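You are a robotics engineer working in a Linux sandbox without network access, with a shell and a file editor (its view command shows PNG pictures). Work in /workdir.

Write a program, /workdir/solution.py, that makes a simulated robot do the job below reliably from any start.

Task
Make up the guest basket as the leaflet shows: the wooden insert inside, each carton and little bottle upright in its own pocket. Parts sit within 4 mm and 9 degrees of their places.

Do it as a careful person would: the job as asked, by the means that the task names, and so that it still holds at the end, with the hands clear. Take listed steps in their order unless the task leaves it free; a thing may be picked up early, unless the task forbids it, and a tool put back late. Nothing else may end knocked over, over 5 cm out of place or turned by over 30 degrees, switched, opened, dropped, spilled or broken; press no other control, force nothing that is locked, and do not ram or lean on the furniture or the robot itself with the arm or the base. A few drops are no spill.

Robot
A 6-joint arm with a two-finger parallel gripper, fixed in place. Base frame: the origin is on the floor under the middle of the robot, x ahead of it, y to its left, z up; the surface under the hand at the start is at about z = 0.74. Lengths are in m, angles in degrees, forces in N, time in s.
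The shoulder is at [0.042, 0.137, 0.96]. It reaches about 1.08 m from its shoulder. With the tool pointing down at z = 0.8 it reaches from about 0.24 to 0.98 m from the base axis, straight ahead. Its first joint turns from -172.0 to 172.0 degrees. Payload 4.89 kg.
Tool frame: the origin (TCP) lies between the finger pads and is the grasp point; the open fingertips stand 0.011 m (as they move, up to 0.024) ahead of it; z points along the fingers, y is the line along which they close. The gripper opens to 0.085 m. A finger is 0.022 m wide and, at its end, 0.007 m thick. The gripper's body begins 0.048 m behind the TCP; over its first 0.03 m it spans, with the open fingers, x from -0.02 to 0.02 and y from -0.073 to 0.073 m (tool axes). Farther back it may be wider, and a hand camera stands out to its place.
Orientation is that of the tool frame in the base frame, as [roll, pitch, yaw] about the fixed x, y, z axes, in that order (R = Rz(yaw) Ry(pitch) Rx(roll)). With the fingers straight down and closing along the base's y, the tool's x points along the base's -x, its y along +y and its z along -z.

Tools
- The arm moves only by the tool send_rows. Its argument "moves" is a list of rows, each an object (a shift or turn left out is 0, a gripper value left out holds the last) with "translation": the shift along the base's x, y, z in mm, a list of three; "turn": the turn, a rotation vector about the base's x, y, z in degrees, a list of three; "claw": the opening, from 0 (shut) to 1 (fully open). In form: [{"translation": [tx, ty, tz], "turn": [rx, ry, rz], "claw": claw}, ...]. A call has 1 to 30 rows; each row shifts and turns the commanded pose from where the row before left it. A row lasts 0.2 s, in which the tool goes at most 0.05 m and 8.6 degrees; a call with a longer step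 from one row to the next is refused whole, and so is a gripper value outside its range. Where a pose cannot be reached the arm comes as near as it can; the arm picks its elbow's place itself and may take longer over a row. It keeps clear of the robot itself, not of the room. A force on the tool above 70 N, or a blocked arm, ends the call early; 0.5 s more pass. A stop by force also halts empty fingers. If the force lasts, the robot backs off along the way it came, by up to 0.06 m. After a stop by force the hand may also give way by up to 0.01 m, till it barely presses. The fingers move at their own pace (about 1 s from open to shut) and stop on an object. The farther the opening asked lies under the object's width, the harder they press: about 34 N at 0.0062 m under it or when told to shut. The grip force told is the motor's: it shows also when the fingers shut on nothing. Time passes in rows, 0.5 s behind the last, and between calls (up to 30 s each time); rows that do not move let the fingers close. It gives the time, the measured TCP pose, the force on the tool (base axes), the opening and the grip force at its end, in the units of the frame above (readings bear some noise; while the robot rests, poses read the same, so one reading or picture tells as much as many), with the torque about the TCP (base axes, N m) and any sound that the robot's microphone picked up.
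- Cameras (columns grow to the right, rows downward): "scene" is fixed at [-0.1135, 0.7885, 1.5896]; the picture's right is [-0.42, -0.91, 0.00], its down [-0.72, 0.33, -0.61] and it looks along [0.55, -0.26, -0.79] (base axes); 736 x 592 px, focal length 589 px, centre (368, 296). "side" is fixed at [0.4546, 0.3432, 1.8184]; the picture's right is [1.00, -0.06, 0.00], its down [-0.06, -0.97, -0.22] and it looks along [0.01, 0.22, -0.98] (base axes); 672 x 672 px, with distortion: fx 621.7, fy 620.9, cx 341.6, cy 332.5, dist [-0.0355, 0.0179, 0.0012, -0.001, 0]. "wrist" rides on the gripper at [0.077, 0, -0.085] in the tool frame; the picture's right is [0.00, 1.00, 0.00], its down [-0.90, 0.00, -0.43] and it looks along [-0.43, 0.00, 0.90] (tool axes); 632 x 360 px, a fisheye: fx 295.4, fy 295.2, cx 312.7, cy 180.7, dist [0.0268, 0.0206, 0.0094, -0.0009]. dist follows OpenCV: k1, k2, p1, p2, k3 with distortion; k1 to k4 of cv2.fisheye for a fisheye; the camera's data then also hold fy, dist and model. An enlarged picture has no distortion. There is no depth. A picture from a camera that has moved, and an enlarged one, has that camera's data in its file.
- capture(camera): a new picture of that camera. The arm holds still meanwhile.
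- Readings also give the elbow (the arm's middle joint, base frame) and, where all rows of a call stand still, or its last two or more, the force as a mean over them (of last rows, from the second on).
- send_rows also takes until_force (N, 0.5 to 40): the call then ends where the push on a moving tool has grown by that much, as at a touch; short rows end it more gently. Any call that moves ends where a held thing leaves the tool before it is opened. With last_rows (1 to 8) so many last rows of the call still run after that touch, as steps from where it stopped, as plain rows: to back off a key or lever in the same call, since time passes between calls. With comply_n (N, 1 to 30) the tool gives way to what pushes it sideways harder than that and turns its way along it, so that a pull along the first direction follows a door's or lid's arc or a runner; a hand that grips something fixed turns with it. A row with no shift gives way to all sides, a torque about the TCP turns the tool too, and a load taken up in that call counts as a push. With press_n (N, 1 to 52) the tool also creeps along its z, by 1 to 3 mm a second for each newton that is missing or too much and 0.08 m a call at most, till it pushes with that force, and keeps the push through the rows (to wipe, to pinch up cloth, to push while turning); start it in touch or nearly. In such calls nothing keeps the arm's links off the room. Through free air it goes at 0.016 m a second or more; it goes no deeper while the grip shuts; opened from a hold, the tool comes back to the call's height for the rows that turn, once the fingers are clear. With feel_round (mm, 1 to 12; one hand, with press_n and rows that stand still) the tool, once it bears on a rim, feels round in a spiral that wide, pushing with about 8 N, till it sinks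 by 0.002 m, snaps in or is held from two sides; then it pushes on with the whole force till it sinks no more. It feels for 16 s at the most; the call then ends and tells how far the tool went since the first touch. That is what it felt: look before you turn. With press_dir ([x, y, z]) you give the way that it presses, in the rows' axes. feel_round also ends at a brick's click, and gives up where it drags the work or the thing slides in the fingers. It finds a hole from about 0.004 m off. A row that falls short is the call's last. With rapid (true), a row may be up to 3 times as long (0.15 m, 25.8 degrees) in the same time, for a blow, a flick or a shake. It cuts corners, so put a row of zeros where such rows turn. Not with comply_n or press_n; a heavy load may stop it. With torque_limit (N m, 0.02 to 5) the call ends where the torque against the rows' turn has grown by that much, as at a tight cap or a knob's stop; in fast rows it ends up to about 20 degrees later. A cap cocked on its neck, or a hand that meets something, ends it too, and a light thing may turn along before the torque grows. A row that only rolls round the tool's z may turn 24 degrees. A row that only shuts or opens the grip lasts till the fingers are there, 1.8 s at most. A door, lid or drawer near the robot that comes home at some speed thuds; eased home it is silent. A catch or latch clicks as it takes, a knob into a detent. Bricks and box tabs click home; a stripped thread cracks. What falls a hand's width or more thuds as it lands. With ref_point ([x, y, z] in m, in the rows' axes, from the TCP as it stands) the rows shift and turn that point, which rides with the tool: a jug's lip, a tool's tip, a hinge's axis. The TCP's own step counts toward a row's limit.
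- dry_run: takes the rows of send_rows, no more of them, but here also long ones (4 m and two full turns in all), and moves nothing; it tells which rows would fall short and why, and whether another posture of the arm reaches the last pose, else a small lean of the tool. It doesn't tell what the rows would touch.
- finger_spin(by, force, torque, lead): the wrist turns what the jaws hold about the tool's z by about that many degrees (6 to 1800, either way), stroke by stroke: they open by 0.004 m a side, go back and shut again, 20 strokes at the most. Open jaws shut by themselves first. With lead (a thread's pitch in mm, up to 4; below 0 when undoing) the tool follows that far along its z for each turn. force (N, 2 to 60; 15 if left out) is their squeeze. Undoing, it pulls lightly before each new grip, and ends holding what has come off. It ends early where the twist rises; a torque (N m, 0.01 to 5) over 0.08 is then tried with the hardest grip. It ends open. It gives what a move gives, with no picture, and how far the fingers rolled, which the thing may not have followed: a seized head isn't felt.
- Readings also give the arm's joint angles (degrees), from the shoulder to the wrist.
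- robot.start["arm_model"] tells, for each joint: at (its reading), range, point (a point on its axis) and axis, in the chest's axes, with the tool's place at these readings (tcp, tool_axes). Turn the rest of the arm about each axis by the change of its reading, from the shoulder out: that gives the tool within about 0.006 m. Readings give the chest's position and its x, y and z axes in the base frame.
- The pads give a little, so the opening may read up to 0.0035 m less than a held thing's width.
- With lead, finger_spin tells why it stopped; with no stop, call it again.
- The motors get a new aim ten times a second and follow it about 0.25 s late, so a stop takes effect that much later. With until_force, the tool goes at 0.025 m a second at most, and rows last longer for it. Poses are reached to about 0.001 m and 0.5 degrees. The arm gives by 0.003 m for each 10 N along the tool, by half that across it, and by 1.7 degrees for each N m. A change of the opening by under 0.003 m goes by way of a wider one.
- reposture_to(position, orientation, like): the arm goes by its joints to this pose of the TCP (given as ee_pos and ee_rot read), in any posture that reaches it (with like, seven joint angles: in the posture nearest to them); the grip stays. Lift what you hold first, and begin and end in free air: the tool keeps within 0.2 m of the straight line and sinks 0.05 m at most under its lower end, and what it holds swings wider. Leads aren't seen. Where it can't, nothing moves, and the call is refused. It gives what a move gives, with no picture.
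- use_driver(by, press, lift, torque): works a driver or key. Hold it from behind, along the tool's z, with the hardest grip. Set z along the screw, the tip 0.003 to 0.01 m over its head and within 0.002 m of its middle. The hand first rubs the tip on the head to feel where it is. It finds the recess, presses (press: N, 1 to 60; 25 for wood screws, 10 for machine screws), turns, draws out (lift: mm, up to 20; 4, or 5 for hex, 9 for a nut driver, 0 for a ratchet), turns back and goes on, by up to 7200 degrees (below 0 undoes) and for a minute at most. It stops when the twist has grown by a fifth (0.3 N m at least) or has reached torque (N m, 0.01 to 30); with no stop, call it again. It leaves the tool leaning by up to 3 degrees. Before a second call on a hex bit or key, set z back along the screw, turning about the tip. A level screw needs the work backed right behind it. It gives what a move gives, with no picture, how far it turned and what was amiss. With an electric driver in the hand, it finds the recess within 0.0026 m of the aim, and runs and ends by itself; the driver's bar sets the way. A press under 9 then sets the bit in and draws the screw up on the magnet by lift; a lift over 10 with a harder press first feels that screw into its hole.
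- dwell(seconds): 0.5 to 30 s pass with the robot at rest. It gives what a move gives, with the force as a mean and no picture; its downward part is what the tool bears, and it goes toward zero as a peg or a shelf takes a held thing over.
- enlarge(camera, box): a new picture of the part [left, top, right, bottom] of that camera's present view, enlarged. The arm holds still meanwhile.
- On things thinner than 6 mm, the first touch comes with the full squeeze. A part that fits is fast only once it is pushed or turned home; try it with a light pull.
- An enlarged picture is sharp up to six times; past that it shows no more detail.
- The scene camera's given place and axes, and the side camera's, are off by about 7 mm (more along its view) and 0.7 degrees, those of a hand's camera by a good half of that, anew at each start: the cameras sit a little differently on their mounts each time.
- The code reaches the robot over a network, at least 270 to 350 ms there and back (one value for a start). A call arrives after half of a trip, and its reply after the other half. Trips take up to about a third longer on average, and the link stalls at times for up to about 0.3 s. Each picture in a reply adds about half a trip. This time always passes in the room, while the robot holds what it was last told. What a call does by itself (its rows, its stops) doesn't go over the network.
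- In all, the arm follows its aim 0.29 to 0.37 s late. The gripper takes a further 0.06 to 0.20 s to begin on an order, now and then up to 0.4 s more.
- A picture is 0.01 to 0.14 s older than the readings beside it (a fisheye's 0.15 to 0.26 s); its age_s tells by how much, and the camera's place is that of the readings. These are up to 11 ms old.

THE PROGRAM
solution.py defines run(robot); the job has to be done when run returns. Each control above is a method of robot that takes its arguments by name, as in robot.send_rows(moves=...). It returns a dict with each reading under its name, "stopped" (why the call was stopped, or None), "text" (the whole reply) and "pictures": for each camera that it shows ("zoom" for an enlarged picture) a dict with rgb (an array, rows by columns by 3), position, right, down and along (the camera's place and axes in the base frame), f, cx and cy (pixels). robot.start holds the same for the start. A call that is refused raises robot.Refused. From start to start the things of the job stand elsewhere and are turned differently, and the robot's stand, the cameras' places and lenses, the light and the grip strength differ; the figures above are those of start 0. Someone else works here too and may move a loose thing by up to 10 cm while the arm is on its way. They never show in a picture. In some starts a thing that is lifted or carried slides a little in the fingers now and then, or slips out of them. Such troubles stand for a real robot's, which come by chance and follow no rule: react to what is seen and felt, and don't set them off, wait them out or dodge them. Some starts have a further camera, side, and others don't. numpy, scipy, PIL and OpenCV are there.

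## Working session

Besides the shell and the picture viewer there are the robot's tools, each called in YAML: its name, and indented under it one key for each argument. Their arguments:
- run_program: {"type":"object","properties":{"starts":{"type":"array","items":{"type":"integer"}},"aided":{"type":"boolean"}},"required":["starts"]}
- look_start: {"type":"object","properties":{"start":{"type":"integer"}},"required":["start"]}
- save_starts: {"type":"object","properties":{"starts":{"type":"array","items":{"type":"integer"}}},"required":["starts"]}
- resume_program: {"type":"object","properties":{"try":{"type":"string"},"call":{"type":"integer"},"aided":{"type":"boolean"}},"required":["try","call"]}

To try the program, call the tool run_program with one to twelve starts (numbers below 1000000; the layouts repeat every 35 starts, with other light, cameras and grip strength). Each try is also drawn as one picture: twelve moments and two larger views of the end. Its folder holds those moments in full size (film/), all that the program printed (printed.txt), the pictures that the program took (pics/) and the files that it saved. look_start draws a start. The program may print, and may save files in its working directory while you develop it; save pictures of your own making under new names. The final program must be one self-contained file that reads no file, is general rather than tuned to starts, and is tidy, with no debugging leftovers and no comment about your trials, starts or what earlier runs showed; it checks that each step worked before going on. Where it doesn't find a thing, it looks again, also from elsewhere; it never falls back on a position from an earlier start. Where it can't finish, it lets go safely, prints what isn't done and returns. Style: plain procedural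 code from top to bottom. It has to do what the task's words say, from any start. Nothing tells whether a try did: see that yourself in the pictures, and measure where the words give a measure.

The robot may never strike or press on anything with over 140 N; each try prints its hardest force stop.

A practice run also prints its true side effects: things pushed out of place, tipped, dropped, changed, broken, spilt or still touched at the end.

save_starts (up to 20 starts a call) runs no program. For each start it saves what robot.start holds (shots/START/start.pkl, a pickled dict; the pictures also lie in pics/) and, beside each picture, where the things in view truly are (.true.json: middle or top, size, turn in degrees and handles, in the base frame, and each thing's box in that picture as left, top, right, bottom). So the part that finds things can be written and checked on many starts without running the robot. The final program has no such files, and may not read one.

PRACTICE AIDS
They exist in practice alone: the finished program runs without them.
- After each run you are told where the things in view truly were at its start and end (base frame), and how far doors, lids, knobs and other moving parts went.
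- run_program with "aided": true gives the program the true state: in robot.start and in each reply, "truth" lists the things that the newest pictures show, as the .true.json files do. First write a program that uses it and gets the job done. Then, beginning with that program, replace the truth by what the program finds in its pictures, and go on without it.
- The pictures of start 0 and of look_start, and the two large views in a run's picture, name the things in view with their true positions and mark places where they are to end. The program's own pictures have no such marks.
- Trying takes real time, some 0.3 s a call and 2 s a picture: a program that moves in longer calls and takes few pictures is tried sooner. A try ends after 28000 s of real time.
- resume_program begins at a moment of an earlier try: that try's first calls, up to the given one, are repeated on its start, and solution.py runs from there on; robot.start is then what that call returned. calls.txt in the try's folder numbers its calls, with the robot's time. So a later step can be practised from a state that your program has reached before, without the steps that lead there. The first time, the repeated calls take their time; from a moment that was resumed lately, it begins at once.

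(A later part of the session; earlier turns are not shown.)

```bash
cd /workdir && sed -n 1,440p solution.py
```

```text
"""Make up the guest basket: the insert, then the bottles, the small cartons and the long cartons.

Lengths are in mm and angles in degrees. A pose is a 4 x 4 matrix in the base frame. Each thing has
its origin in the middle of its foot, z up along it and x along its width.
"""
from functools import lru_cache
from itertools import permutations, product

import cv2
import numpy as np
from scipy.spatial.transform import Rotation

TABLE = 740.0
CARRY = TABLE + 102.0  # nothing that stands on the table reaches this high, the leaflet aside

BOTTLES = {"shampoo": "green", "conditioner": "pink", "bath gel": "orange", "lotion": "white"}
CARTONS = {"soap": ("cream", 53.7, 17.8, 51.8), "shower cap": ("blue", 53.7, 17.8, 71.8),
           "dental kit": ("teal", 35.7, 16.8, 191.7), "comb": ("red", 30.7, 15.8, 191.7)}
POCKETS = {"shampoo": (-47, -24), "conditioner": (-16, -48), "bath gel": (16, -48), "lotion": (47, -24),
           "soap": (-41, 12), "shower cap": (41, 12), "dental kit": (-22.5, 48), "comb": (20.5, 48)}
STEPS = [["insert"], ["shampoo", "conditioner", "bath gel", "lotion"], ["soap", "shower cap"],
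         ["dental kit", "comb"]]
THINGS = ["basket", "insert", *list(CARTONS)[::-1], *BOTTLES]  # the easiest to find come first
BAND = 9.7  # height of a carton's coloured end
INSERT_TOP, POCKET_FLOOR, BASKET_FLOOR = 26.0, 4.0, 5.0
LEAFLET_SLOPE = 60.0
UP = np.array([0, 0, 1.0])

world = {}  # the pose of each thing whose place is known
lost = {}  # where each missing thing was last
state = {}  # the robot, its last readings, what it holds and its cameras' calibration


# ---------------------------------------------------------------- poses

def frame(at=(0, 0, 0), turn=(0, 0, 0)):
    pose = np.eye(4)
    pose[:3, :3] = cv2.Rodrigues(np.radians(np.asarray(turn, float)))[0]
    pose[:3, 3] = at
    return pose


def inverse(pose):
    back = np.eye(4)
    back[:3, :3] = pose[:3, :3].T
    back[:3, 3] = -pose[:3, :3].T @ pose[:3, 3]
    return back


def moved(pose, points):
    return np.asarray(points, float) @ pose[:3, :3].T + pose[:3, 3]


def shifted(pose, by):
    pose = pose.copy()
    pose[:3, 3] += by
    return pose


def raised(pose, by):
    return shifted(pose, (0, 0, by))


def turn_between(a, b):
    return Rotation.from_matrix(b[:3, :3] @ a[:3, :3].T).as_rotvec(degrees=True)


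def between(a, b, part):
    pose = frame(turn=turn_between(a, b) * part) @ a
    pose[:3, 3] = a[:3, 3] + (b[:3, 3] - a[:3, 3]) * part
    return pose


def size(vector):
    return float(np.linalg.norm(vector))


def unit(vectors):
    return vectors / (np.linalg.norm(vectors, axis=-1, keepdims=True) + 1e-12)


def wrapped(angle, period=360.0):
    return (angle + period / 2) % period - period / 2


def heading(vector):
    return float(np.degrees(np.arctan2(vector[1], vector[0])))


def lean(a, b=np.eye(4)):
    """The angle between the z axes of two poses."""
    return float(np.degrees(np.arccos(np.clip(a[:3, 2] @ b[:3, 2], -1, 1))))


# ---------------------------------------------------------------- the arm

AXIS = np.array([60.0, 0.0, 960.0])
UPPER_ARM, FOREARM, OFFSET, WRIST, HAND = 425.0, 392.0, 134.0, 100.0, 242.0
LOWEST = np.array([-165, -90, 13, -60, 15, -170])
HIGHEST = np.array([165, 108, 150, 265, 165, 170])
DOWN = frame(turn=(0, 180, 0))


def joints(tool):
    """The six joint angles for a pose of the tool, with the elbow up; straight if the pose is too far off."""
    z = tool[:3, 2]
    wrist = tool[:3, 3] - HAND * z - AXIS
    swing = np.arctan2(wrist[1], wrist[0]) - np.arcsin(OFFSET / max(OFFSET, np.hypot(wrist[0], wrist[1])))
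    out = np.array([np.cos(swing), np.sin(swing), 0])
    pitch = np.arctan2(-z @ out, -z[2])
    a, b = wrist @ out - WRIST * np.cos(pitch), wrist[2] + WRIST * np.sin(pitch)
    cosine = np.clip((a * a + b * b - UPPER_ARM ** 2 - FOREARM ** 2) / (2 * UPPER_ARM * FOREARM), -1, 1)
    elbow = np.arccos(cosine)
    shoulder = np.arctan2(a, b) - np.arctan2(FOREARM * np.sin(elbow), UPPER_ARM + FOREARM * cosine)
    back = np.array([0, 0, np.sin(pitch)]) - out * np.cos(pitch)
    roll = np.arctan2(-back @ tool[:3, 1], back @ tool[:3, 0])
    side = np.arccos(np.clip(z[1] * out[0] - z[0] * out[1], -1, 1))
    return np.degrees([swing, shoulder, elbow, shoulder + elbow - pitch, side, roll])


def reachable(tool, slack=0.0):
    angles, wrist = joints(tool), tool[:3, 3] - HAND * tool[:3, 2] - AXIS
    return size(wrist[:2]) > 2 * OFFSET and (angles > LOWEST - slack).all() and (angles < HIGHEST + slack).all()


def arm_frames(angles):
    """The poses of the elbow, the two wrist housings and the tool."""
    elbow = frame(AXIS, (0, 0, angles[0])) @ frame(turn=(0, angles[1], 0)) @ frame((0, 0, UPPER_ARM))
    first = elbow @ frame(turn=(0, angles[2], 0)) @ frame((0, 0, FOREARM), (0, -angles[3], 0))
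    second = first @ frame((0, OFFSET, 0), (90 - angles[4], 0, 0))
    return elbow, first, second, second @ frame((WRIST, 0, -HAND)) @ DOWN @ frame(turn=(0, 0, angles[5]))


# ---------------------------------------------------------------- shapes

def is_long(name):
    return name in CARTONS and CARTONS[name][3] > 100


def block(x, y, z, kind="box"):
    ends = np.array([x, y, z], float)
    return kind, frame(ends.mean(axis=1)), np.abs(ends[:, 1] - ends[:, 0]) / 2


def rod(radius, z, y=0.0):
    return block((-radius, radius), (y - radius, y + radius), z, "rod")


@lru_cache(None)
def solids(name):
    """The room that a thing takes up, as solids: (kind, pose, half sizes), or a bowl's section for the sizes."""
    if name in BOTTLES:
        return [rod(12.1, (0, 55))]
    if name in CARTONS:
        _, width, depth, height = CARTONS[name]
        return [block((-width / 2, width / 2), (-depth / 2, depth / 2), (0, height))]
    if name in ("insert", "disc"):
        return [rod(79, (0, INSERT_TOP)), rod(9.5, (INSERT_TOP, 66), 12)]
    if name == "basket":
        places = [frame((107.2 * s, 4.5 * s, 82), (0, 0, -8.2)) @ frame(turn=(90, 0, 0)) for s in (-1, 1)]
        handles = [("rod", place, np.array([7, 7, 36.9])) for place in places]
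        return [("bowl", frame(), np.array([[0, 0], [86, 0], [96, 25], [104.5, 58]]))] + handles
    board = frame(turn=(LEAFLET_SLOPE, 0, 0)) @ frame((0, 152, -2))
    stand = [block((-210, 210), (y, 193), (0, y * 1.7)) for y in (40, 80, 120)]
    return [("box", board, np.array([210.0, 152, 3]))] + stand


@lru_cache(None)
def obstacles(name):
    """A thing's solids; the basket's handles count with their posts and the room between those."""
    if name != "basket":
        return solids(name)
    handles = [("box", frame((107 * s, 4.5 * s, 71), (0, 0, -8)), np.array([8.0, 45, 18])) for s in (-1, 1)]
    return solids(name)[:1] + handles


def fingertip(opening):
    """How far the fingertips stand ahead of the TCP."""
    return float(np.sqrt(57.0 ** 2 - (opening / 2 - 5.5) ** 2) - 32.5)


def hand_solids(opening, tip):
    """The fingers first, then the rest of the hand, in the tool frame."""
    half = opening / 2
    parts = []
    for x, y, z in [((-11, 11), (half, half + 7), (tip - 38, tip)),
                    ((-7.5, 7.5), (half + 7, half + 13.5), (tip - 42, tip - 6)),
                    ((-16, 16), (half, half + 33), (tip - 58, tip - 41)),
                    ((-18, 18), (min(half, 10), half / 2 + 52), (-65, tip - 58)),
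                    ((-15, 15), (30, half / 5 + 66), (-97, -65))]:
        parts += [block(x, y, z), block(x, (-y[0], -y[1]), z)]
    return parts + [block((-20, 20), (-40, 40), (-105, -48)), rod(39, (-215, -100)),
                    block((-56, -30), (-17, 17), (-124, -81)), block((38, 70), (-10, 10), (-128, -100)),
                    ("box", frame((83, 0, -97), (0, -25.5, 0)), np.array([13.0, 14, 13]))]


def distance(solid, points):
    """How far points lie outside a solid, given in the solid's thing's frame."""
    kind, pose, half = solid
    local = (points - pose[:3, 3]) @ pose[:3, :3]
    if kind == "bowl":
        section = np.stack([np.hypot(local[:, 0], local[:, 1]), local[:, 2]], axis=1)
        gaps = []
        for a, b in zip(half, half[1:]):
            along = np.clip((section - a) @ (b - a) / ((b - a) @ (b - a)), 0, 1)
            gaps.append(np.linalg.norm(section - a - along[:, None] * (b - a), axis=1))
        return np.min(gaps, axis=0) - BASKET_FLOOR
    over = np.abs(local) - half
    if kind == "rod":
        over = np.stack([np.hypot(local[:, 0], local[:, 1]) - half[0], over[:, 2]], axis=1)
    return np.linalg.norm(np.maximum(over, 0), axis=1) + np.minimum(over.max(axis=1), 0)


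def depth_outside(name, pose, points):
    local = moved(inverse(pose), points)
    return np.min([distance(solid, local) for solid in solids(name)], axis=0)


def skin(solid, spacing):
    """Points on the surface of a box or rod, with their normals."""
    kind, pose, half = solid
    grids = [np.linspace(-h, h, int(2 * h / spacing) + 2) for h in half]
    points, normals = [], []
    for axis in range(3) if kind == "box" else [2]:
        for sign in (-1, 1):
            face = np.stack(np.meshgrid(*[[sign * half[axis]] if k == axis else grids[k] for k in range(3)]), -1)
            face = face.reshape(-1, 3)
            if kind == "rod":
                face = face[np.hypot(face[:, 0], face[:, 1]) < half[0]]
            points.append(face)
            normals.append(np.tile(np.eye(3)[axis] * sign, (len(face), 1)))
    if kind == "rod":
        ring = circle(int(2 * np.pi * half[0] / spacing) + 4)
        points += [ring * half[0] + (0, 0, z) for z in grids[2]]
        normals += [ring] * len(grids[2])
    return moved(pose, np.vstack(points)), np.vstack(normals) @ pose[:3, :3].T


def circle(count):
    angles = (np.arange(count) + 0.5) * 2 * np.pi / count
    return np.stack([np.cos(angles), np.sin(angles), 0 * angles], axis=1)


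@lru_cache(None)
def hull(name):
    return np.vstack([skin(solid, 9 if name == "insert" else 6)[0] for solid in solids(name)])


@lru_cache(None)
def hand_hull(opening, width):
    """Points on the hand as it closes from the opening to the width, each with a margin of its own."""
    points, margins = [], []
    for index, solid in enumerate(hand_solids(opening, fingertip(width))):
        points.append(skin(solid, 5 if index < 4 else 13)[0])
        margins.append(np.full(len(points[-1]), 0.0 if index < 4 else 2.0 if index < 6 else 5.0))
    return np.vstack(points), np.concatenate(margins)


def middle(name, pose):
    _, centre, _ = solids(name)[0]
    return moved(pose, centre[:3, 3])


@lru_cache(None)
def extent(name):
    """The radius of a ball round a thing's middle that holds it."""
    kind, _, half = solids(name)[0]
    return {"basket": 150.0, "insert": 82.0, "leaflet": 290.0}.get(name, size(half[1:] if kind == "rod" else half))


def gap_to(name, pose, points, margins=0.0):
    """The least distance of points, less their margins, to a thing; 20 if it is more."""
    away = points - middle(name, pose)
    near = np.einsum("ij,ij->i", away, away) < (extent(name) + 20 + margins) ** 2
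    if not near.any():
        return 20.0
    local = moved(inverse(pose), points[near])
    margins = np.broadcast_to(margins, len(points))[near]
    return min([20.0] + [float((distance(solid, local) - margins).min()) for solid in obstacles(name)])


def gap(points, margins=0.0, skip=()):
    return min([20.0] + [gap_to(name, pose, points, margins) for name, pose in world.items() if name not in skip])


def arm_points(tool):
    """Points along the middle of the arm."""
    elbow, first, second, _ = arm_frames(joints(tool))
    return np.vstack([moved(first, [(0, y, 0) for y in (-25, 25, 75)]),
                      moved(second, [(x, 0, 0) for x in (-25, 25, 60)] + [(WRIST, 0, z) for z in (-25, 25)]),
                      np.linspace(first[:3, 3], elbow[:3, 3], 8)[1:]])


def robot_points(tool, opening, width):
    """Points on the hand and the arm, with their margins."""
    (points, margins), links = hand_hull(round(opening), round(width)), arm_points(tool)
    return np.vstack([moved(tool, points), links]), np.concatenate([margins, np.full(len(links), 60.0)])


# ---------------------------------------------------------------- moving

def read(reply):
    """Take in the readings, and notice if the held thing is gone. Gives the reason if the arm was stopped."""
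    state["tool"] = frame(np.array(reply["ee_pos"]) * 1000,
                          Rotation.from_euler("xyz", reply["ee_rot"], degrees=True).as_rotvec(degrees=True))
    state["opening"] = reply["opening"] * 1000
    if state["held"] and (state["opening"] < 8 or "left the tool" in (reply["stopped"] or "")):
        lost[state["held"]] = middle(state["held"], state["tool"] @ state["grip"])
        state["held"] = None
    return reply["stopped"]


def send(rows, **options):
    try:
        return read(state["robot"].send_rows(moves=rows, **options))
    except state["robot"].Refused as refusal:
        return str(refusal) or "refused"


def paced(leg, step):
    """Poses along a leg, one for each row, easing in and out."""
    efforts = [max(size(b[:3, 3] - a[:3, 3]) / step, size(turn_between(a, b)) / min(7.5, step / 2))
               for a, b in zip(leg, leg[1:])]
    marks = np.concatenate([[0], np.cumsum(efforts)]) + np.arange(len(leg)) * 1e-9
    count = 1
    while True:
        speeds = np.minimum(1, 0.4 * np.minimum(np.arange(count) + 1, count - np.arange(count)))
        if speeds.sum() >= marks[-1]:
            break
        count += 1
    stages = np.interp(np.cumsum(speeds) / speeds.sum() * marks[-1], marks, np.arange(len(leg)))
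    passed = np.minimum(stages.astype(int), len(leg) - 2)
    return [between(leg[index], leg[index + 1], stage - index) for stage, index in zip(stages, passed)]


def follow(legs, step=44.0, opening=None, **options):
    """Go along the legs, each a list of poses. True if the arm was not stopped."""
    poses = [state["aim"]]
    for leg in legs:
        poses += paced([poses[-1]] + list(leg), step)
    rows = [{"translation": (b[:3, 3] - a[:3, 3]).tolist(), "turn": turn_between(a, b).tolist()}
            for a, b in zip(poses, poses[1:])]
    if not options:
        rows.append({"translation": [0, 0, 0]})
    if opening is not None:
        rows[0]["claw"] = min(1.0, opening / 85)
    free = not any(send(rows[first:first + 30], **options) for first in range(0, len(rows), 30))
    # Rows count from the arm's aim. The readings scatter round that, so they correct it only in part.
    arrived = free and size((state["tool"] - poses[-1])[:3, 3]) < 3 and size(turn_between(state["tool"], poses[-1])) < 2
    state["arrivals"] = min(state["arrivals"] + 1, 5) if arrived else 1
    state["aim"] = between(poses[-1], state["tool"], 1 / state["arrivals"])
    return free


def feel(target, force, step=5.0):
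    """Go straight to a pose, stopping at a touch. True if nothing was touched."""
    return follow([[target]], step=step, until_force=force)


def withdraw(by):
    follow([[shifted(state["aim"], by)]], step=16)


def set_fingers(opening):
    send([{"claw": min(1.0, opening / 85)}])


def load_at(tool):
    """Points on the held thing."""
    return moved(tool @ state["grip"], hull(state["held"]))


def moving_points(tool):
    """Points on the robot and on what it holds."""
    points, margins = robot_points(tool, state["opening"], state["opening"])
    if not state["held"]:
        return points, margins
    load = load_at(tool)
    return np.vstack([points, load]), np.concatenate([margins, np.zeros(len(load))])


def underside(tool):
    points, margins = moving_points(tool)
    return float((points[:, 2] - margins).min())


def crossing(corners, ends):
    """The poses from corner to corner, each a set of joint angles, at carrying height; None if they aren't clear.

    The ends come with the room that there is at each, since the way can't be much roomier next to them.
    """
    steps = np.vstack([corners[0]] + [np.linspace(a, b, int(np.abs((b - a) / (1.6, 2, 2, 4, 4, 5)).max()) + 2)[1:]
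                                      for a, b in zip(corners, corners[1:])])
    way = [arm_frames(angles)[3] for angles in steps]
    for index in sorted(range(len(way)), key=lambda index: index % 5):
        if not reachable(way[index], slack=4):
            return None
        pose = way[index] = raised(way[index], max(0, CARRY - underside(way[index])))
        needed = min([10] + [room - 0.5 + size((pose - end)[:2, 3]) / 6 + size(turn_between(pose, end)) / 4
                             for end, room in ends])
        if not reachable(pose, slack=4) or gap(*moving_points(pose)) < needed:
            return None
    return way


def route(target):
    """Up, across and down to a pose, as directly as is clear; None if no such way is found."""
    if not reachable(target, slack=6):
        return None
    ends, lifts = [], []
    for end in (state["tool"], target):
        rises = {max(0, CARRY + lift - underside(end)) for lift in (0, 30, 65, 115, 170, 230, 300)}
        lifts.append([joints(raised(end, rise)) for rise in rises if reachable(raised(end, rise), slack=4)])
        ends.append((end, gap(*moving_points(end))))
    direct, random = list(product(*lifts)), np.random.default_rng(0)
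    bent = [(a, (a + b) / 2 + random.normal(size=6) * (15, 15, 15, 20, 20, 40), b) for a, b in (direct * 200)[:200]]
    first, last = joints(state["tool"]), joints(target)
    for ways in (direct, bent):
        for corners in sorted(ways, key=lambda way: np.linalg.norm(np.diff([first, *way, last], axis=0), axis=1).sum()):
            way = crossing(corners, ends)
            if way:
                return [way[:1], way[1:], [target]]
    return None


def travel(target, opening=None):
    """Go to a pose over everything on the table. True if the tool got there."""
    legs = route(target)
    if legs is None:
        return False
    ends = [state["tool"]] + [leg[-1] for leg in legs]
    legs = [leg for leg, a, b in zip(legs, ends, ends[1:]) if len(leg) > 1 or size(b[:3, 3] - a[:3, 3]) > 0.5]
    return follow(legs, 36 if state["held"] else 44, opening) and size((state["tool"] - target)[:3, 3]) < 10


# ---------------------------------------------------------------- the cameras

MOUNT = frame((77, 0, -84.5), (0, -25.5, 0)) @ frame(turn=(0, 0, 90))  # the hand's camera, as built
MOUNT_DOUBTS = {"wrist": np.diag([4, 4, 4, 0.4, 0.4, 0.4]), "scene": np.diag([10, 10, 15, 0.8, 0.8, 0.8])}
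SCENE_PLAY = np.diag([0.5, 0.5, 0, 0, 0, 0])
```

run_program:
  starts: [1048,1049,1050,1051,1052,1053,1054,1055,1056,1057,1058,1059]

```text
start 1048: the program ran to its end; ended at 602 s after 291 calls; force stops 0; side effects: none; picture: runs/040_start1048/film.png
truly, at the start (base frame, m): guest basket middle [0.573, 0.56, 0.784], turned -41.0 degrees; wooden insert middle [0.377, 0.955, 0.773], turned -143.0 degrees; guest soap carton middle [0.908, 0.322, 0.766], turned 113.0 degrees; shower cap carton middle [0.703, 0.685, 0.776], turned -117.0 degrees; dental kit carton middle [0.642, 0.274, 0.748], turned 31.0 degrees; comb carton middle [0.747, 0.371, 0.748], turned 71.0 degrees; guest shampoo miniature middle [0.336, 0.579, 0.767], turned -128.0 degrees; guest conditioner miniature middle [0.38, 0.643, 0.767], turned 47.0 degrees; guest bath gel miniature middle [0.158, 0.72, 0.767], turned 172.0 degrees; guest lotion miniature middle [0.282, 0.546, 0.767], turned -52.0 degrees
truly, at the end (base frame, m): guest basket middle [0.573, 0.561, 0.784], turned -41.0 degrees; wooden insert middle [0.574, 0.562, 0.778], turned -41.0 degrees; guest soap carton middle [0.551, 0.597, 0.775], turned 139.0 degrees; shower cap carton middle [0.612, 0.544, 0.785], turned 139.0 degrees; dental kit carton middle [0.589, 0.614, 0.845], turned -41.0 degrees; comb carton middle [0.621, 0.585, 0.845], turned -41.0 degrees; guest shampoo miniature middle [0.523, 0.575, 0.776], turned 167.0 degrees; guest conditioner miniature middle [0.53, 0.536, 0.776], turned 55.0 degrees; guest bath gel miniature middle [0.555, 0.516, 0.776], turned 76.0 degrees; guest lotion miniature middle [0.593, 0.513, 0.776], turned -114.0 degrees
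The guest basket is made up.

start 1049: the program ran to its end; ended at 476 s after 233 calls; force stops 0; side effects: none; picture: runs/040_start1049/film.png
truly, at the start (base frame, m): guest basket middle [0.54, 0.534, 0.784], turned -46.0 degrees; wooden insert middle [0.436, 0.779, 0.773], turned 145.0 degrees; guest soap carton middle [0.52, 0.261, 0.766], turned 144.0 degrees; shower cap carton middle [0.721, 0.309, 0.776], turned -41.0 degrees; dental kit carton middle [0.669, 0.259, 0.748], turned 55.0 degrees; comb carton middle [0.764, 0.34, 0.748], turned 49.0 degrees; guest shampoo miniature middle [0.354, 0.64, 0.767], turned -18.0 degrees; guest conditioner miniature middle [0.406, 0.445, 0.767], turned -14.0 degrees; guest bath gel miniature middle [0.256, 0.732, 0.767], turned 8.0 degrees; guest lotion miniature middle [0.316, 0.548, 0.767], turned 36.0 degrees
truly, at the end (base frame, m): guest basket middle [0.54, 0.534, 0.784], turned -46.0 degrees; wooden insert middle [0.54, 0.534, 0.778], turned -46.0 degrees; guest soap carton middle [0.521, 0.572, 0.775], turned 134.0 degrees; shower cap carton middle [0.578, 0.513, 0.785], turned -46.0 degrees; dental kit carton middle [0.559, 0.584, 0.845], turned -46.0 degrees; comb carton middle [0.589, 0.553, 0.845], turned -44.0 degrees; guest shampoo miniature middle [0.49, 0.551, 0.776], turned 9.0 degrees; guest conditioner miniature middle [0.495, 0.512, 0.776], turned 17.0 degrees; guest bath gel miniature middle [0.517, 0.49, 0.776], turned -84.0 degrees; guest lotion miniature middle [0.555, 0.484, 0.776], turned -26.0 degrees; leaflet middle [0.758, 0.647, 0.873], turned -47.0 degrees
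The guest basket is made up.

start 1050: the program ran to its end; ended at 589 s after 301 calls; force stops 0; side effects: none; picture: runs/040_start1050/film.png
truly, at the start (base frame, m): guest basket middle [0.331, 0.509, 0.784], turned 42.0 degrees; wooden insert middle [0.551, 0.697, 0.773], turned 168.0 degrees; guest soap carton middle [0.795, 0.534, 0.766], turned -25.0 degrees; shower cap carton middle [0.801, 0.309, 0.776], turned 144.0 degrees; dental kit carton middle [0.566, 0.417, 0.748], turned 28.0 degrees; comb carton middle [0.671, 0.501, 0.748], turned 16.0 degrees; guest shampoo miniature middle [0.312, 0.728, 0.767], turned 72.0 degrees; guest conditioner miniature middle [0.38, 0.761, 0.767], turned 102.0 degrees; guest bath gel miniature middle [0.177, 0.841, 0.767], turned -32.0 degrees; guest lotion miniature middle [0.218, 0.881, 0.767], turned -39.0 degrees
truly, at the end (base frame, m): guest basket middle [0.331, 0.509, 0.784], turned 42.0 degrees; wooden insert middle [0.33, 0.508, 0.778], turned 42.0 degrees; guest soap carton middle [0.291, 0.49, 0.775], turned 42.0 degrees; shower cap carton middle [0.352, 0.545, 0.785], turned -138.0 degrees; dental kit carton middle [0.28, 0.529, 0.845], turned -138.0 degrees; comb carton middle [0.312, 0.557, 0.845], turned -139.0 degrees; guest shampoo miniature middle [0.311, 0.459, 0.776], turned 67.0 degrees; guest conditioner miniature middle [0.349, 0.462, 0.776], turned 92.0 degrees; guest bath gel miniature middle [0.373, 0.483, 0.776], turned -62.0 degrees; guest lotion miniature middle [0.381, 0.522, 0.776], turned -40.0 degrees
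The guest basket is made up.

start 1051: the program ran to its end; ended at 536 s after 260 calls; force stops 0; side effects: none; picture: runs/040_start1051/film.png
truly, at the start (base frame, m): guest basket middle [0.471, 0.601, 0.784], turned -42.0 degrees; wooden insert middle [0.309, 0.789, 0.773], turned -60.0 degrees; guest soap carton middle [0.648, 0.495, 0.766], turned 81.0 degrees; shower cap carton middle [0.771, 0.425, 0.776], turned 77.0 degrees; dental kit carton middle [0.481, 0.34, 0.748], turned 54.0 degrees; comb carton middle [0.634, 0.398, 0.748], turned 38.0 degrees; guest shampoo miniature middle [0.103, 0.611, 0.767], turned 12.0 degrees; guest conditioner miniature middle [0.266, 0.513, 0.767], turned 78.0 degrees; guest bath gel miniature middle [0.192, 0.609, 0.767], turned 158.0 degrees; guest lotion miniature middle [0.054, 0.818, 0.767], turned -23.0 degrees
truly, at the end (base frame, m): guest basket middle [0.471, 0.601, 0.784], turned -42.0 degrees; wooden insert middle [0.471, 0.601, 0.778], turned -42.0 degrees; guest soap carton middle [0.449, 0.638, 0.775], turned 138.0 degrees; shower cap carton middle [0.509, 0.582, 0.785], turned -42.0 degrees; dental kit carton middle [0.486, 0.652, 0.845], turned -42.0 degrees; comb carton middle [0.518, 0.624, 0.845], turned -42.0 degrees; guest shampoo miniature middle [0.42, 0.615, 0.776], turned 34.0 degrees; guest conditioner miniature middle [0.427, 0.576, 0.776], turned 83.0 degrees; guest bath gel miniature middle [0.451, 0.555, 0.776], turned -137.0 degrees; guest lotion miniature middle [0.49, 0.552, 0.776], turned -108.0 degrees
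The guest basket is made up.

start 1052: the program ran to its end; ended at 488 s after 236 calls; force stops 0; side effects: none; picture: runs/040_start1052/film.png
truly, at the start (base frame, m): guest basket middle [0.559, 0.612, 0.784], turned -42.0 degrees; wooden insert middle [0.38, 0.811, 0.773], turned -33.0 degrees; guest soap carton middle [0.449, 0.464, 0.766], turned -26.0 degrees; shower cap carton middle [0.733, 0.435, 0.776], turned 132.0 degrees; dental kit carton middle [0.543, 0.341, 0.748], turned 32.0 degrees; comb carton middle [0.724, 0.368, 0.748], turned 48.0 degrees; guest shampoo miniature middle [0.169, 0.811, 0.767], turned 50.0 degrees; guest conditioner miniature middle [0.321, 0.941, 0.767], turned 57.0 degrees; guest bath gel miniature middle [0.351, 0.59, 0.767], turned -75.0 degrees; guest lotion miniature middle [0.251, 0.941, 0.767], turned -139.0 degrees
truly, at the end (base frame, m): guest basket middle [0.559, 0.612, 0.784], turned -42.0 degrees; wooden insert middle [0.559, 0.612, 0.778], turned -41.0 degrees; guest soap carton middle [0.536, 0.648, 0.775], turned -41.0 degrees; shower cap carton middle [0.598, 0.594, 0.785], turned 139.0 degrees; dental kit carton middle [0.573, 0.663, 0.845], turned -42.0 degrees; comb carton middle [0.605, 0.635, 0.845], turned -41.0 degrees; guest shampoo miniature middle [0.507, 0.625, 0.776], turned 60.0 degrees; guest conditioner miniature middle [0.515, 0.586, 0.776], turned 58.0 degrees; guest bath gel miniature middle [0.539, 0.565, 0.776], turned -149.0 degrees; guest lotion miniature middle [0.578, 0.564, 0.776], turned 160.0 degrees; leaflet middle [0.737, 0.785, 0.873], turned -42.0 degrees
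The guest basket is made up.

start 1053: the program ran to its end; ended at 564 s after 275 calls; force stops 0; side effects: none; picture: runs/040_start1053/film.png
truly, at the start (base frame, m): guest basket middle [0.528, 0.562, 0.784], turned -26.0 degrees; wooden insert middle [0.385, 0.801, 0.773], turned 34.0 degrees; guest soap carton middle [0.769, 0.44, 0.766], turned 147.0 degrees; shower cap carton middle [0.434, 0.316, 0.776], turned -59.0 degrees; dental kit carton middle [0.674, 0.25, 0.748], turned 58.0 degrees; comb carton middle [0.712, 0.357, 0.748], turned 53.0 degrees; guest shampoo miniature middle [0.172, 0.51, 0.767], turned 174.0 degrees; guest conditioner miniature middle [0.285, 0.695, 0.767], turned 101.0 degrees; guest bath gel miniature middle [0.244, 0.751, 0.767], turned 53.0 degrees; guest lotion miniature middle [0.225, 0.856, 0.767], turned -15.0 degrees
truly, at the end (base frame, m): guest basket middle [0.528, 0.563, 0.784], turned -26.0 degrees; wooden insert middle [0.528, 0.563, 0.778], turned -27.0 degrees; guest soap carton middle [0.497, 0.591, 0.775], turned 153.0 degrees; shower cap carton middle [0.57, 0.554, 0.785], turned -27.0 degrees; dental kit carton middle [0.53, 0.616, 0.845], turned -27.0 degrees; comb carton middle [0.568, 0.597, 0.845], turned -27.0 degrees; guest shampoo miniature middle [0.476, 0.562, 0.776], turned 115.0 degrees; guest conditioner miniature middle [0.492, 0.527, 0.776], turned 127.0 degrees; guest bath gel miniature middle [0.521, 0.513, 0.776], turned -23.0 degrees; guest lotion miniature middle [0.56, 0.52, 0.776], turned -76.0 degrees; leaflet middle [0.779, 0.715, 0.873], turned -37.0 degrees
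The guest basket is made up.

start 1054: the program ran to its end; ended at 468 s after 232 calls; force stops 0; side effects: none; picture: runs/040_start1054/film.png
truly, at the start (base frame, m): guest basket middle [0.304, 0.546, 0.784], turned 138.0 degrees; wooden insert middle [0.346, 0.908, 0.773], turned 123.0 degrees; guest soap carton middle [0.658, 0.551, 0.766], turned -120.0 degrees; shower cap carton middle [0.565, 0.636, 0.776], turned 174.0 degrees; dental kit carton middle [0.558, 0.387, 0.748], turned 75.0 degrees; comb carton middle [0.6, 0.499, 0.748], turned 41.0 degrees; guest shampoo miniature middle [0.604, 0.717, 0.767], turned -141.0 degrees; guest conditioner miniature middle [0.148, 0.626, 0.767], turned -131.0 degrees; guest bath gel miniature middle [0.111, 0.935, 0.767], turned 9.0 degrees; guest lotion miniature middle [0.3, 0.763, 0.767], turned 180.0 degrees
truly, at the end (base frame, m): guest basket middle [0.304, 0.547, 0.784], turned 138.0 degrees; wooden insert middle [0.305, 0.548, 0.778], turned -42.0 degrees; guest soap carton middle [0.283, 0.584, 0.775], turned -42.0 degrees; shower cap carton middle [0.344, 0.53, 0.785], turned -42.0 degrees; dental kit carton middle [0.319, 0.598, 0.845], turned -42.0 degrees; comb carton middle [0.352, 0.57, 0.845], turned -42.0 degrees; guest shampoo miniature middle [0.254, 0.56, 0.776], turned -92.0 degrees; guest conditioner miniature middle [0.261, 0.523, 0.776], turned -132.0 degrees; guest bath gel miniature middle [0.285, 0.501, 0.776], turned 74.0 degrees; guest lotion miniature middle [0.323, 0.499, 0.776], turned 107.0 degrees
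The guest basket is made up.

start 1055: the program ran to its end; ended at 483 s after 243 calls; force stops 0; side effects: none; picture: runs/040_start1055/film.png
truly, at the start (base frame, m): guest basket middle [0.6, 0.622, 0.784], turned 119.0 degrees; wooden insert middle [0.429, 0.934, 0.773], turned 86.0 degrees; guest soap carton middle [0.594, 0.311, 0.766], turned 10.0 degrees; shower cap carton middle [0.828, 0.474, 0.776], turned -84.0 degrees; dental kit carton middle [0.723, 0.306, 0.748], turned 48.0 degrees; comb carton middle [0.767, 0.363, 0.748], turned 45.0 degrees; guest shampoo miniature middle [0.337, 0.637, 0.767], turned -158.0 degrees; guest conditioner miniature middle [0.42, 0.729, 0.767], turned 129.0 degrees; guest bath gel miniature middle [0.245, 0.535, 0.767], turned 100.0 degrees; guest lotion miniature middle [0.289, 0.661, 0.767], turned -166.0 degrees
truly, at the end (base frame, m): guest basket middle [0.6, 0.622, 0.784], turned 119.0 degrees; wooden insert middle [0.6, 0.622, 0.778], turned -62.0 degrees; guest soap carton middle [0.592, 0.664, 0.775], turned 118.0 degrees; shower cap carton middle [0.63, 0.591, 0.785], turned -62.0 degrees; dental kit carton middle [0.632, 0.664, 0.845], turned -62.0 degrees; comb carton middle [0.651, 0.627, 0.845], turned -62.0 degrees; guest shampoo miniature middle [0.558, 0.653, 0.776], turned -147.0 degrees; guest conditioner miniature middle [0.551, 0.614, 0.776], turned 123.0 degrees; guest bath gel miniature middle [0.566, 0.585, 0.776], turned 149.0 degrees; guest lotion miniature middle [0.602, 0.569, 0.776], turned 112.0 degrees
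The guest basket is made up.

start 1056: the program ran to its end; ended at 682 s after 315 calls; force stops 0; side effects: none; picture: runs/040_start1056/film.png
truly, at the start (base frame, m): guest basket middle [0.506, 0.5, 0.784], turned -49.0 degrees; wooden insert middle [0.404, 0.753, 0.773], turned -39.0 degrees; guest soap carton middle [0.539, 0.189, 0.766], turned 49.0 degrees; shower cap carton middle [0.716, 0.42, 0.776], turned 82.0 degrees; dental kit carton middle [0.611, 0.258, 0.748], turned 38.0 degrees; comb carton middle [0.699, 0.312, 0.748], turned 30.0 degrees; guest shampoo miniature middle [0.235, 0.822, 0.767], turned 122.0 degrees; guest conditioner miniature middle [0.174, 0.748, 0.767], turned 57.0 degrees; guest bath gel miniature middle [0.225, 0.706, 0.767], turned 161.0 degrees; guest lotion miniature middle [0.626, 0.62, 0.767], turned 130.0 degrees; leaflet middle [0.727, 0.728, 0.873], turned -42.0 degrees
truly, at the end (base frame, m): guest basket middle [0.506, 0.501, 0.784], turned -49.0 degrees; wooden insert middle [0.507, 0.5, 0.778], turned -49.0 degrees; guest soap carton middle [0.49, 0.539, 0.775], turned 131.0 degrees; shower cap carton middle [0.544, 0.477, 0.785], turned -49.0 degrees; dental kit carton middle [0.529, 0.549, 0.845], turned -48.0 degrees; comb carton middle [0.556, 0.516, 0.845], turned -49.0 degrees; guest shampoo miniature middle [0.459, 0.518, 0.776], turned 130.0 degrees; guest conditioner miniature middle [0.461, 0.481, 0.776], turned 60.0 degrees; guest bath gel miniature middle [0.483, 0.456, 0.776], turned 68.0 degrees; guest lotion miniature middle [0.521, 0.448, 0.776], turned 78.0 degrees
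The guest basket is made up.

start 1057: the program ran to its end; ended at 521 s after 267 calls; force stops 0; side effects: none; picture: runs/040_start1057/film.png
truly, at the start (base frame, m): guest basket middle [0.591, 0.501, 0.784], turned -46.0 degrees; wooden insert middle [0.405, 0.683, 0.773], turned -43.0 degrees; guest soap carton middle [0.503, 0.303, 0.766], turned 112.0 degrees; shower cap carton middle [0.665, 0.633, 0.776], turned -31.0 degrees; dental kit carton middle [0.662, 0.206, 0.748], turned 70.0 degrees; comb carton middle [0.79, 0.334, 0.748], turned 24.0 degrees; guest shampoo miniature middle [0.305, 0.536, 0.767], turned -160.0 degrees; guest conditioner miniature middle [0.358, 0.499, 0.767], turned -60.0 degrees; guest bath gel miniature middle [0.43, 0.419, 0.767], turned -34.0 degrees; guest lotion miniature middle [0.384, 0.851, 0.767], turned 65.0 degrees
truly, at the end (base frame, m): guest basket middle [0.592, 0.501, 0.784], turned -46.0 degrees; wooden insert middle [0.592, 0.501, 0.778], turned -46.0 degrees; guest soap carton middle [0.572, 0.539, 0.775], turned 134.0 degrees; shower cap carton middle [0.629, 0.479, 0.785], turned -46.0 degrees; dental kit carton middle [0.611, 0.55, 0.845], turned -46.0 degrees; comb carton middle [0.64, 0.519, 0.845], turned -45.0 degrees; guest shampoo miniature middle [0.542, 0.518, 0.776], turned -118.0 degrees; guest conditioner miniature middle [0.546, 0.48, 0.776], turned -34.0 degrees; guest bath gel miniature middle [0.569, 0.457, 0.776], turned -88.0 degrees; guest lotion miniature middle [0.607, 0.45, 0.776], turned 6.0 degrees; leaflet middle [0.819, 0.687, 0.873], turned -48.0 degrees
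The guest basket is made up.

start 1058: the program ran to its end; ended at 536 s after 252 calls; force stops 0; side effects: none; picture: runs/040_start1058/film.png
truly, at the start (base frame, m): guest basket middle [0.538, 0.474, 0.784], turned -34.0 degrees; wooden insert middle [0.391, 0.674, 0.773], turned -38.0 degrees; guest soap carton middle [0.733, 0.374, 0.766], turned -102.0 degrees; shower cap carton middle [0.818, 0.161, 0.776], turned 121.0 degrees; dental kit carton middle [0.534, 0.194, 0.748], turned 31.0 degrees; comb carton middle [0.698, 0.262, 0.748], turned 51.0 degrees; guest shampoo miniature middle [0.309, 0.376, 0.767], turned -15.0 degrees; guest conditioner miniature middle [0.264, 0.76, 0.767], turned -141.0 degrees; guest bath gel miniature middle [0.286, 0.569, 0.767], turned 67.0 degrees; guest lotion miniature middle [0.185, 0.727, 0.767], turned 50.0 degrees
truly, at the end (base frame, m): guest basket middle [0.538, 0.474, 0.784], turned -34.0 degrees; wooden insert middle [0.538, 0.473, 0.778], turned -34.0 degrees; guest soap carton middle [0.511, 0.505, 0.775], turned 146.0 degrees; shower cap carton middle [0.579, 0.46, 0.785], turned 146.0 degrees; dental kit carton middle [0.547, 0.524, 0.845], turned -34.0 degrees; comb carton middle [0.582, 0.5, 0.845], turned -34.0 degrees; guest shampoo miniature middle [0.486, 0.479, 0.776], turned -60.0 degrees; guest conditioner miniature middle [0.498, 0.442, 0.776], turned -143.0 degrees; guest bath gel miniature middle [0.524, 0.423, 0.776], turned -6.0 degrees; guest lotion miniature middle [0.564, 0.427, 0.776], turned -26.0 degrees
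The guest basket is made up.

start 1059: the program ran to its end; ended at 500 s after 252 calls; force stops 0; side effects: none; picture: runs/040_start1059/film.png
truly, at the start (base frame, m): guest basket middle [0.492, 0.56, 0.784], turned -42.0 degrees; wooden insert middle [0.345, 0.781, 0.773], turned -27.0 degrees; guest soap carton middle [0.471, 0.266, 0.766], turned 122.0 degrees; shower cap carton middle [0.757, 0.557, 0.776], turned 4.0 degrees; dental kit carton middle [0.616, 0.274, 0.748], turned 49.0 degrees; comb carton middle [0.691, 0.347, 0.748], turned 58.0 degrees; guest shampoo miniature middle [0.1, 0.807, 0.767], turned 155.0 degrees; guest conditioner miniature middle [0.143, 0.835, 0.767], turned -155.0 degrees; guest bath gel miniature middle [0.233, 0.931, 0.767], turned 120.0 degrees; guest lotion miniature middle [0.223, 0.448, 0.767], turned 41.0 degrees
truly, at the end (base frame, m): guest basket middle [0.492, 0.56, 0.784], turned -42.0 degrees; wooden insert middle [0.492, 0.56, 0.778], turned -42.0 degrees; guest soap carton middle [0.47, 0.596, 0.775], turned 138.0 degrees; shower cap carton middle [0.531, 0.541, 0.785], turned -42.0 degrees; dental kit carton middle [0.507, 0.611, 0.845], turned -42.0 degrees; comb carton middle [0.539, 0.582, 0.845], turned -42.0 degrees; guest shampoo miniature middle [0.441, 0.574, 0.776], turned 171.0 degrees; guest conditioner miniature middle [0.448, 0.535, 0.776], turned -164.0 degrees; guest bath gel miniature middle [0.471, 0.514, 0.776], turned 5.0 degrees; guest lotion miniature middle [0.511, 0.511, 0.776], turned -10.0 degrees; leaflet middle [0.648, 0.83, 0.873], turned -38.0 degrees
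The guest basket is made up.
```

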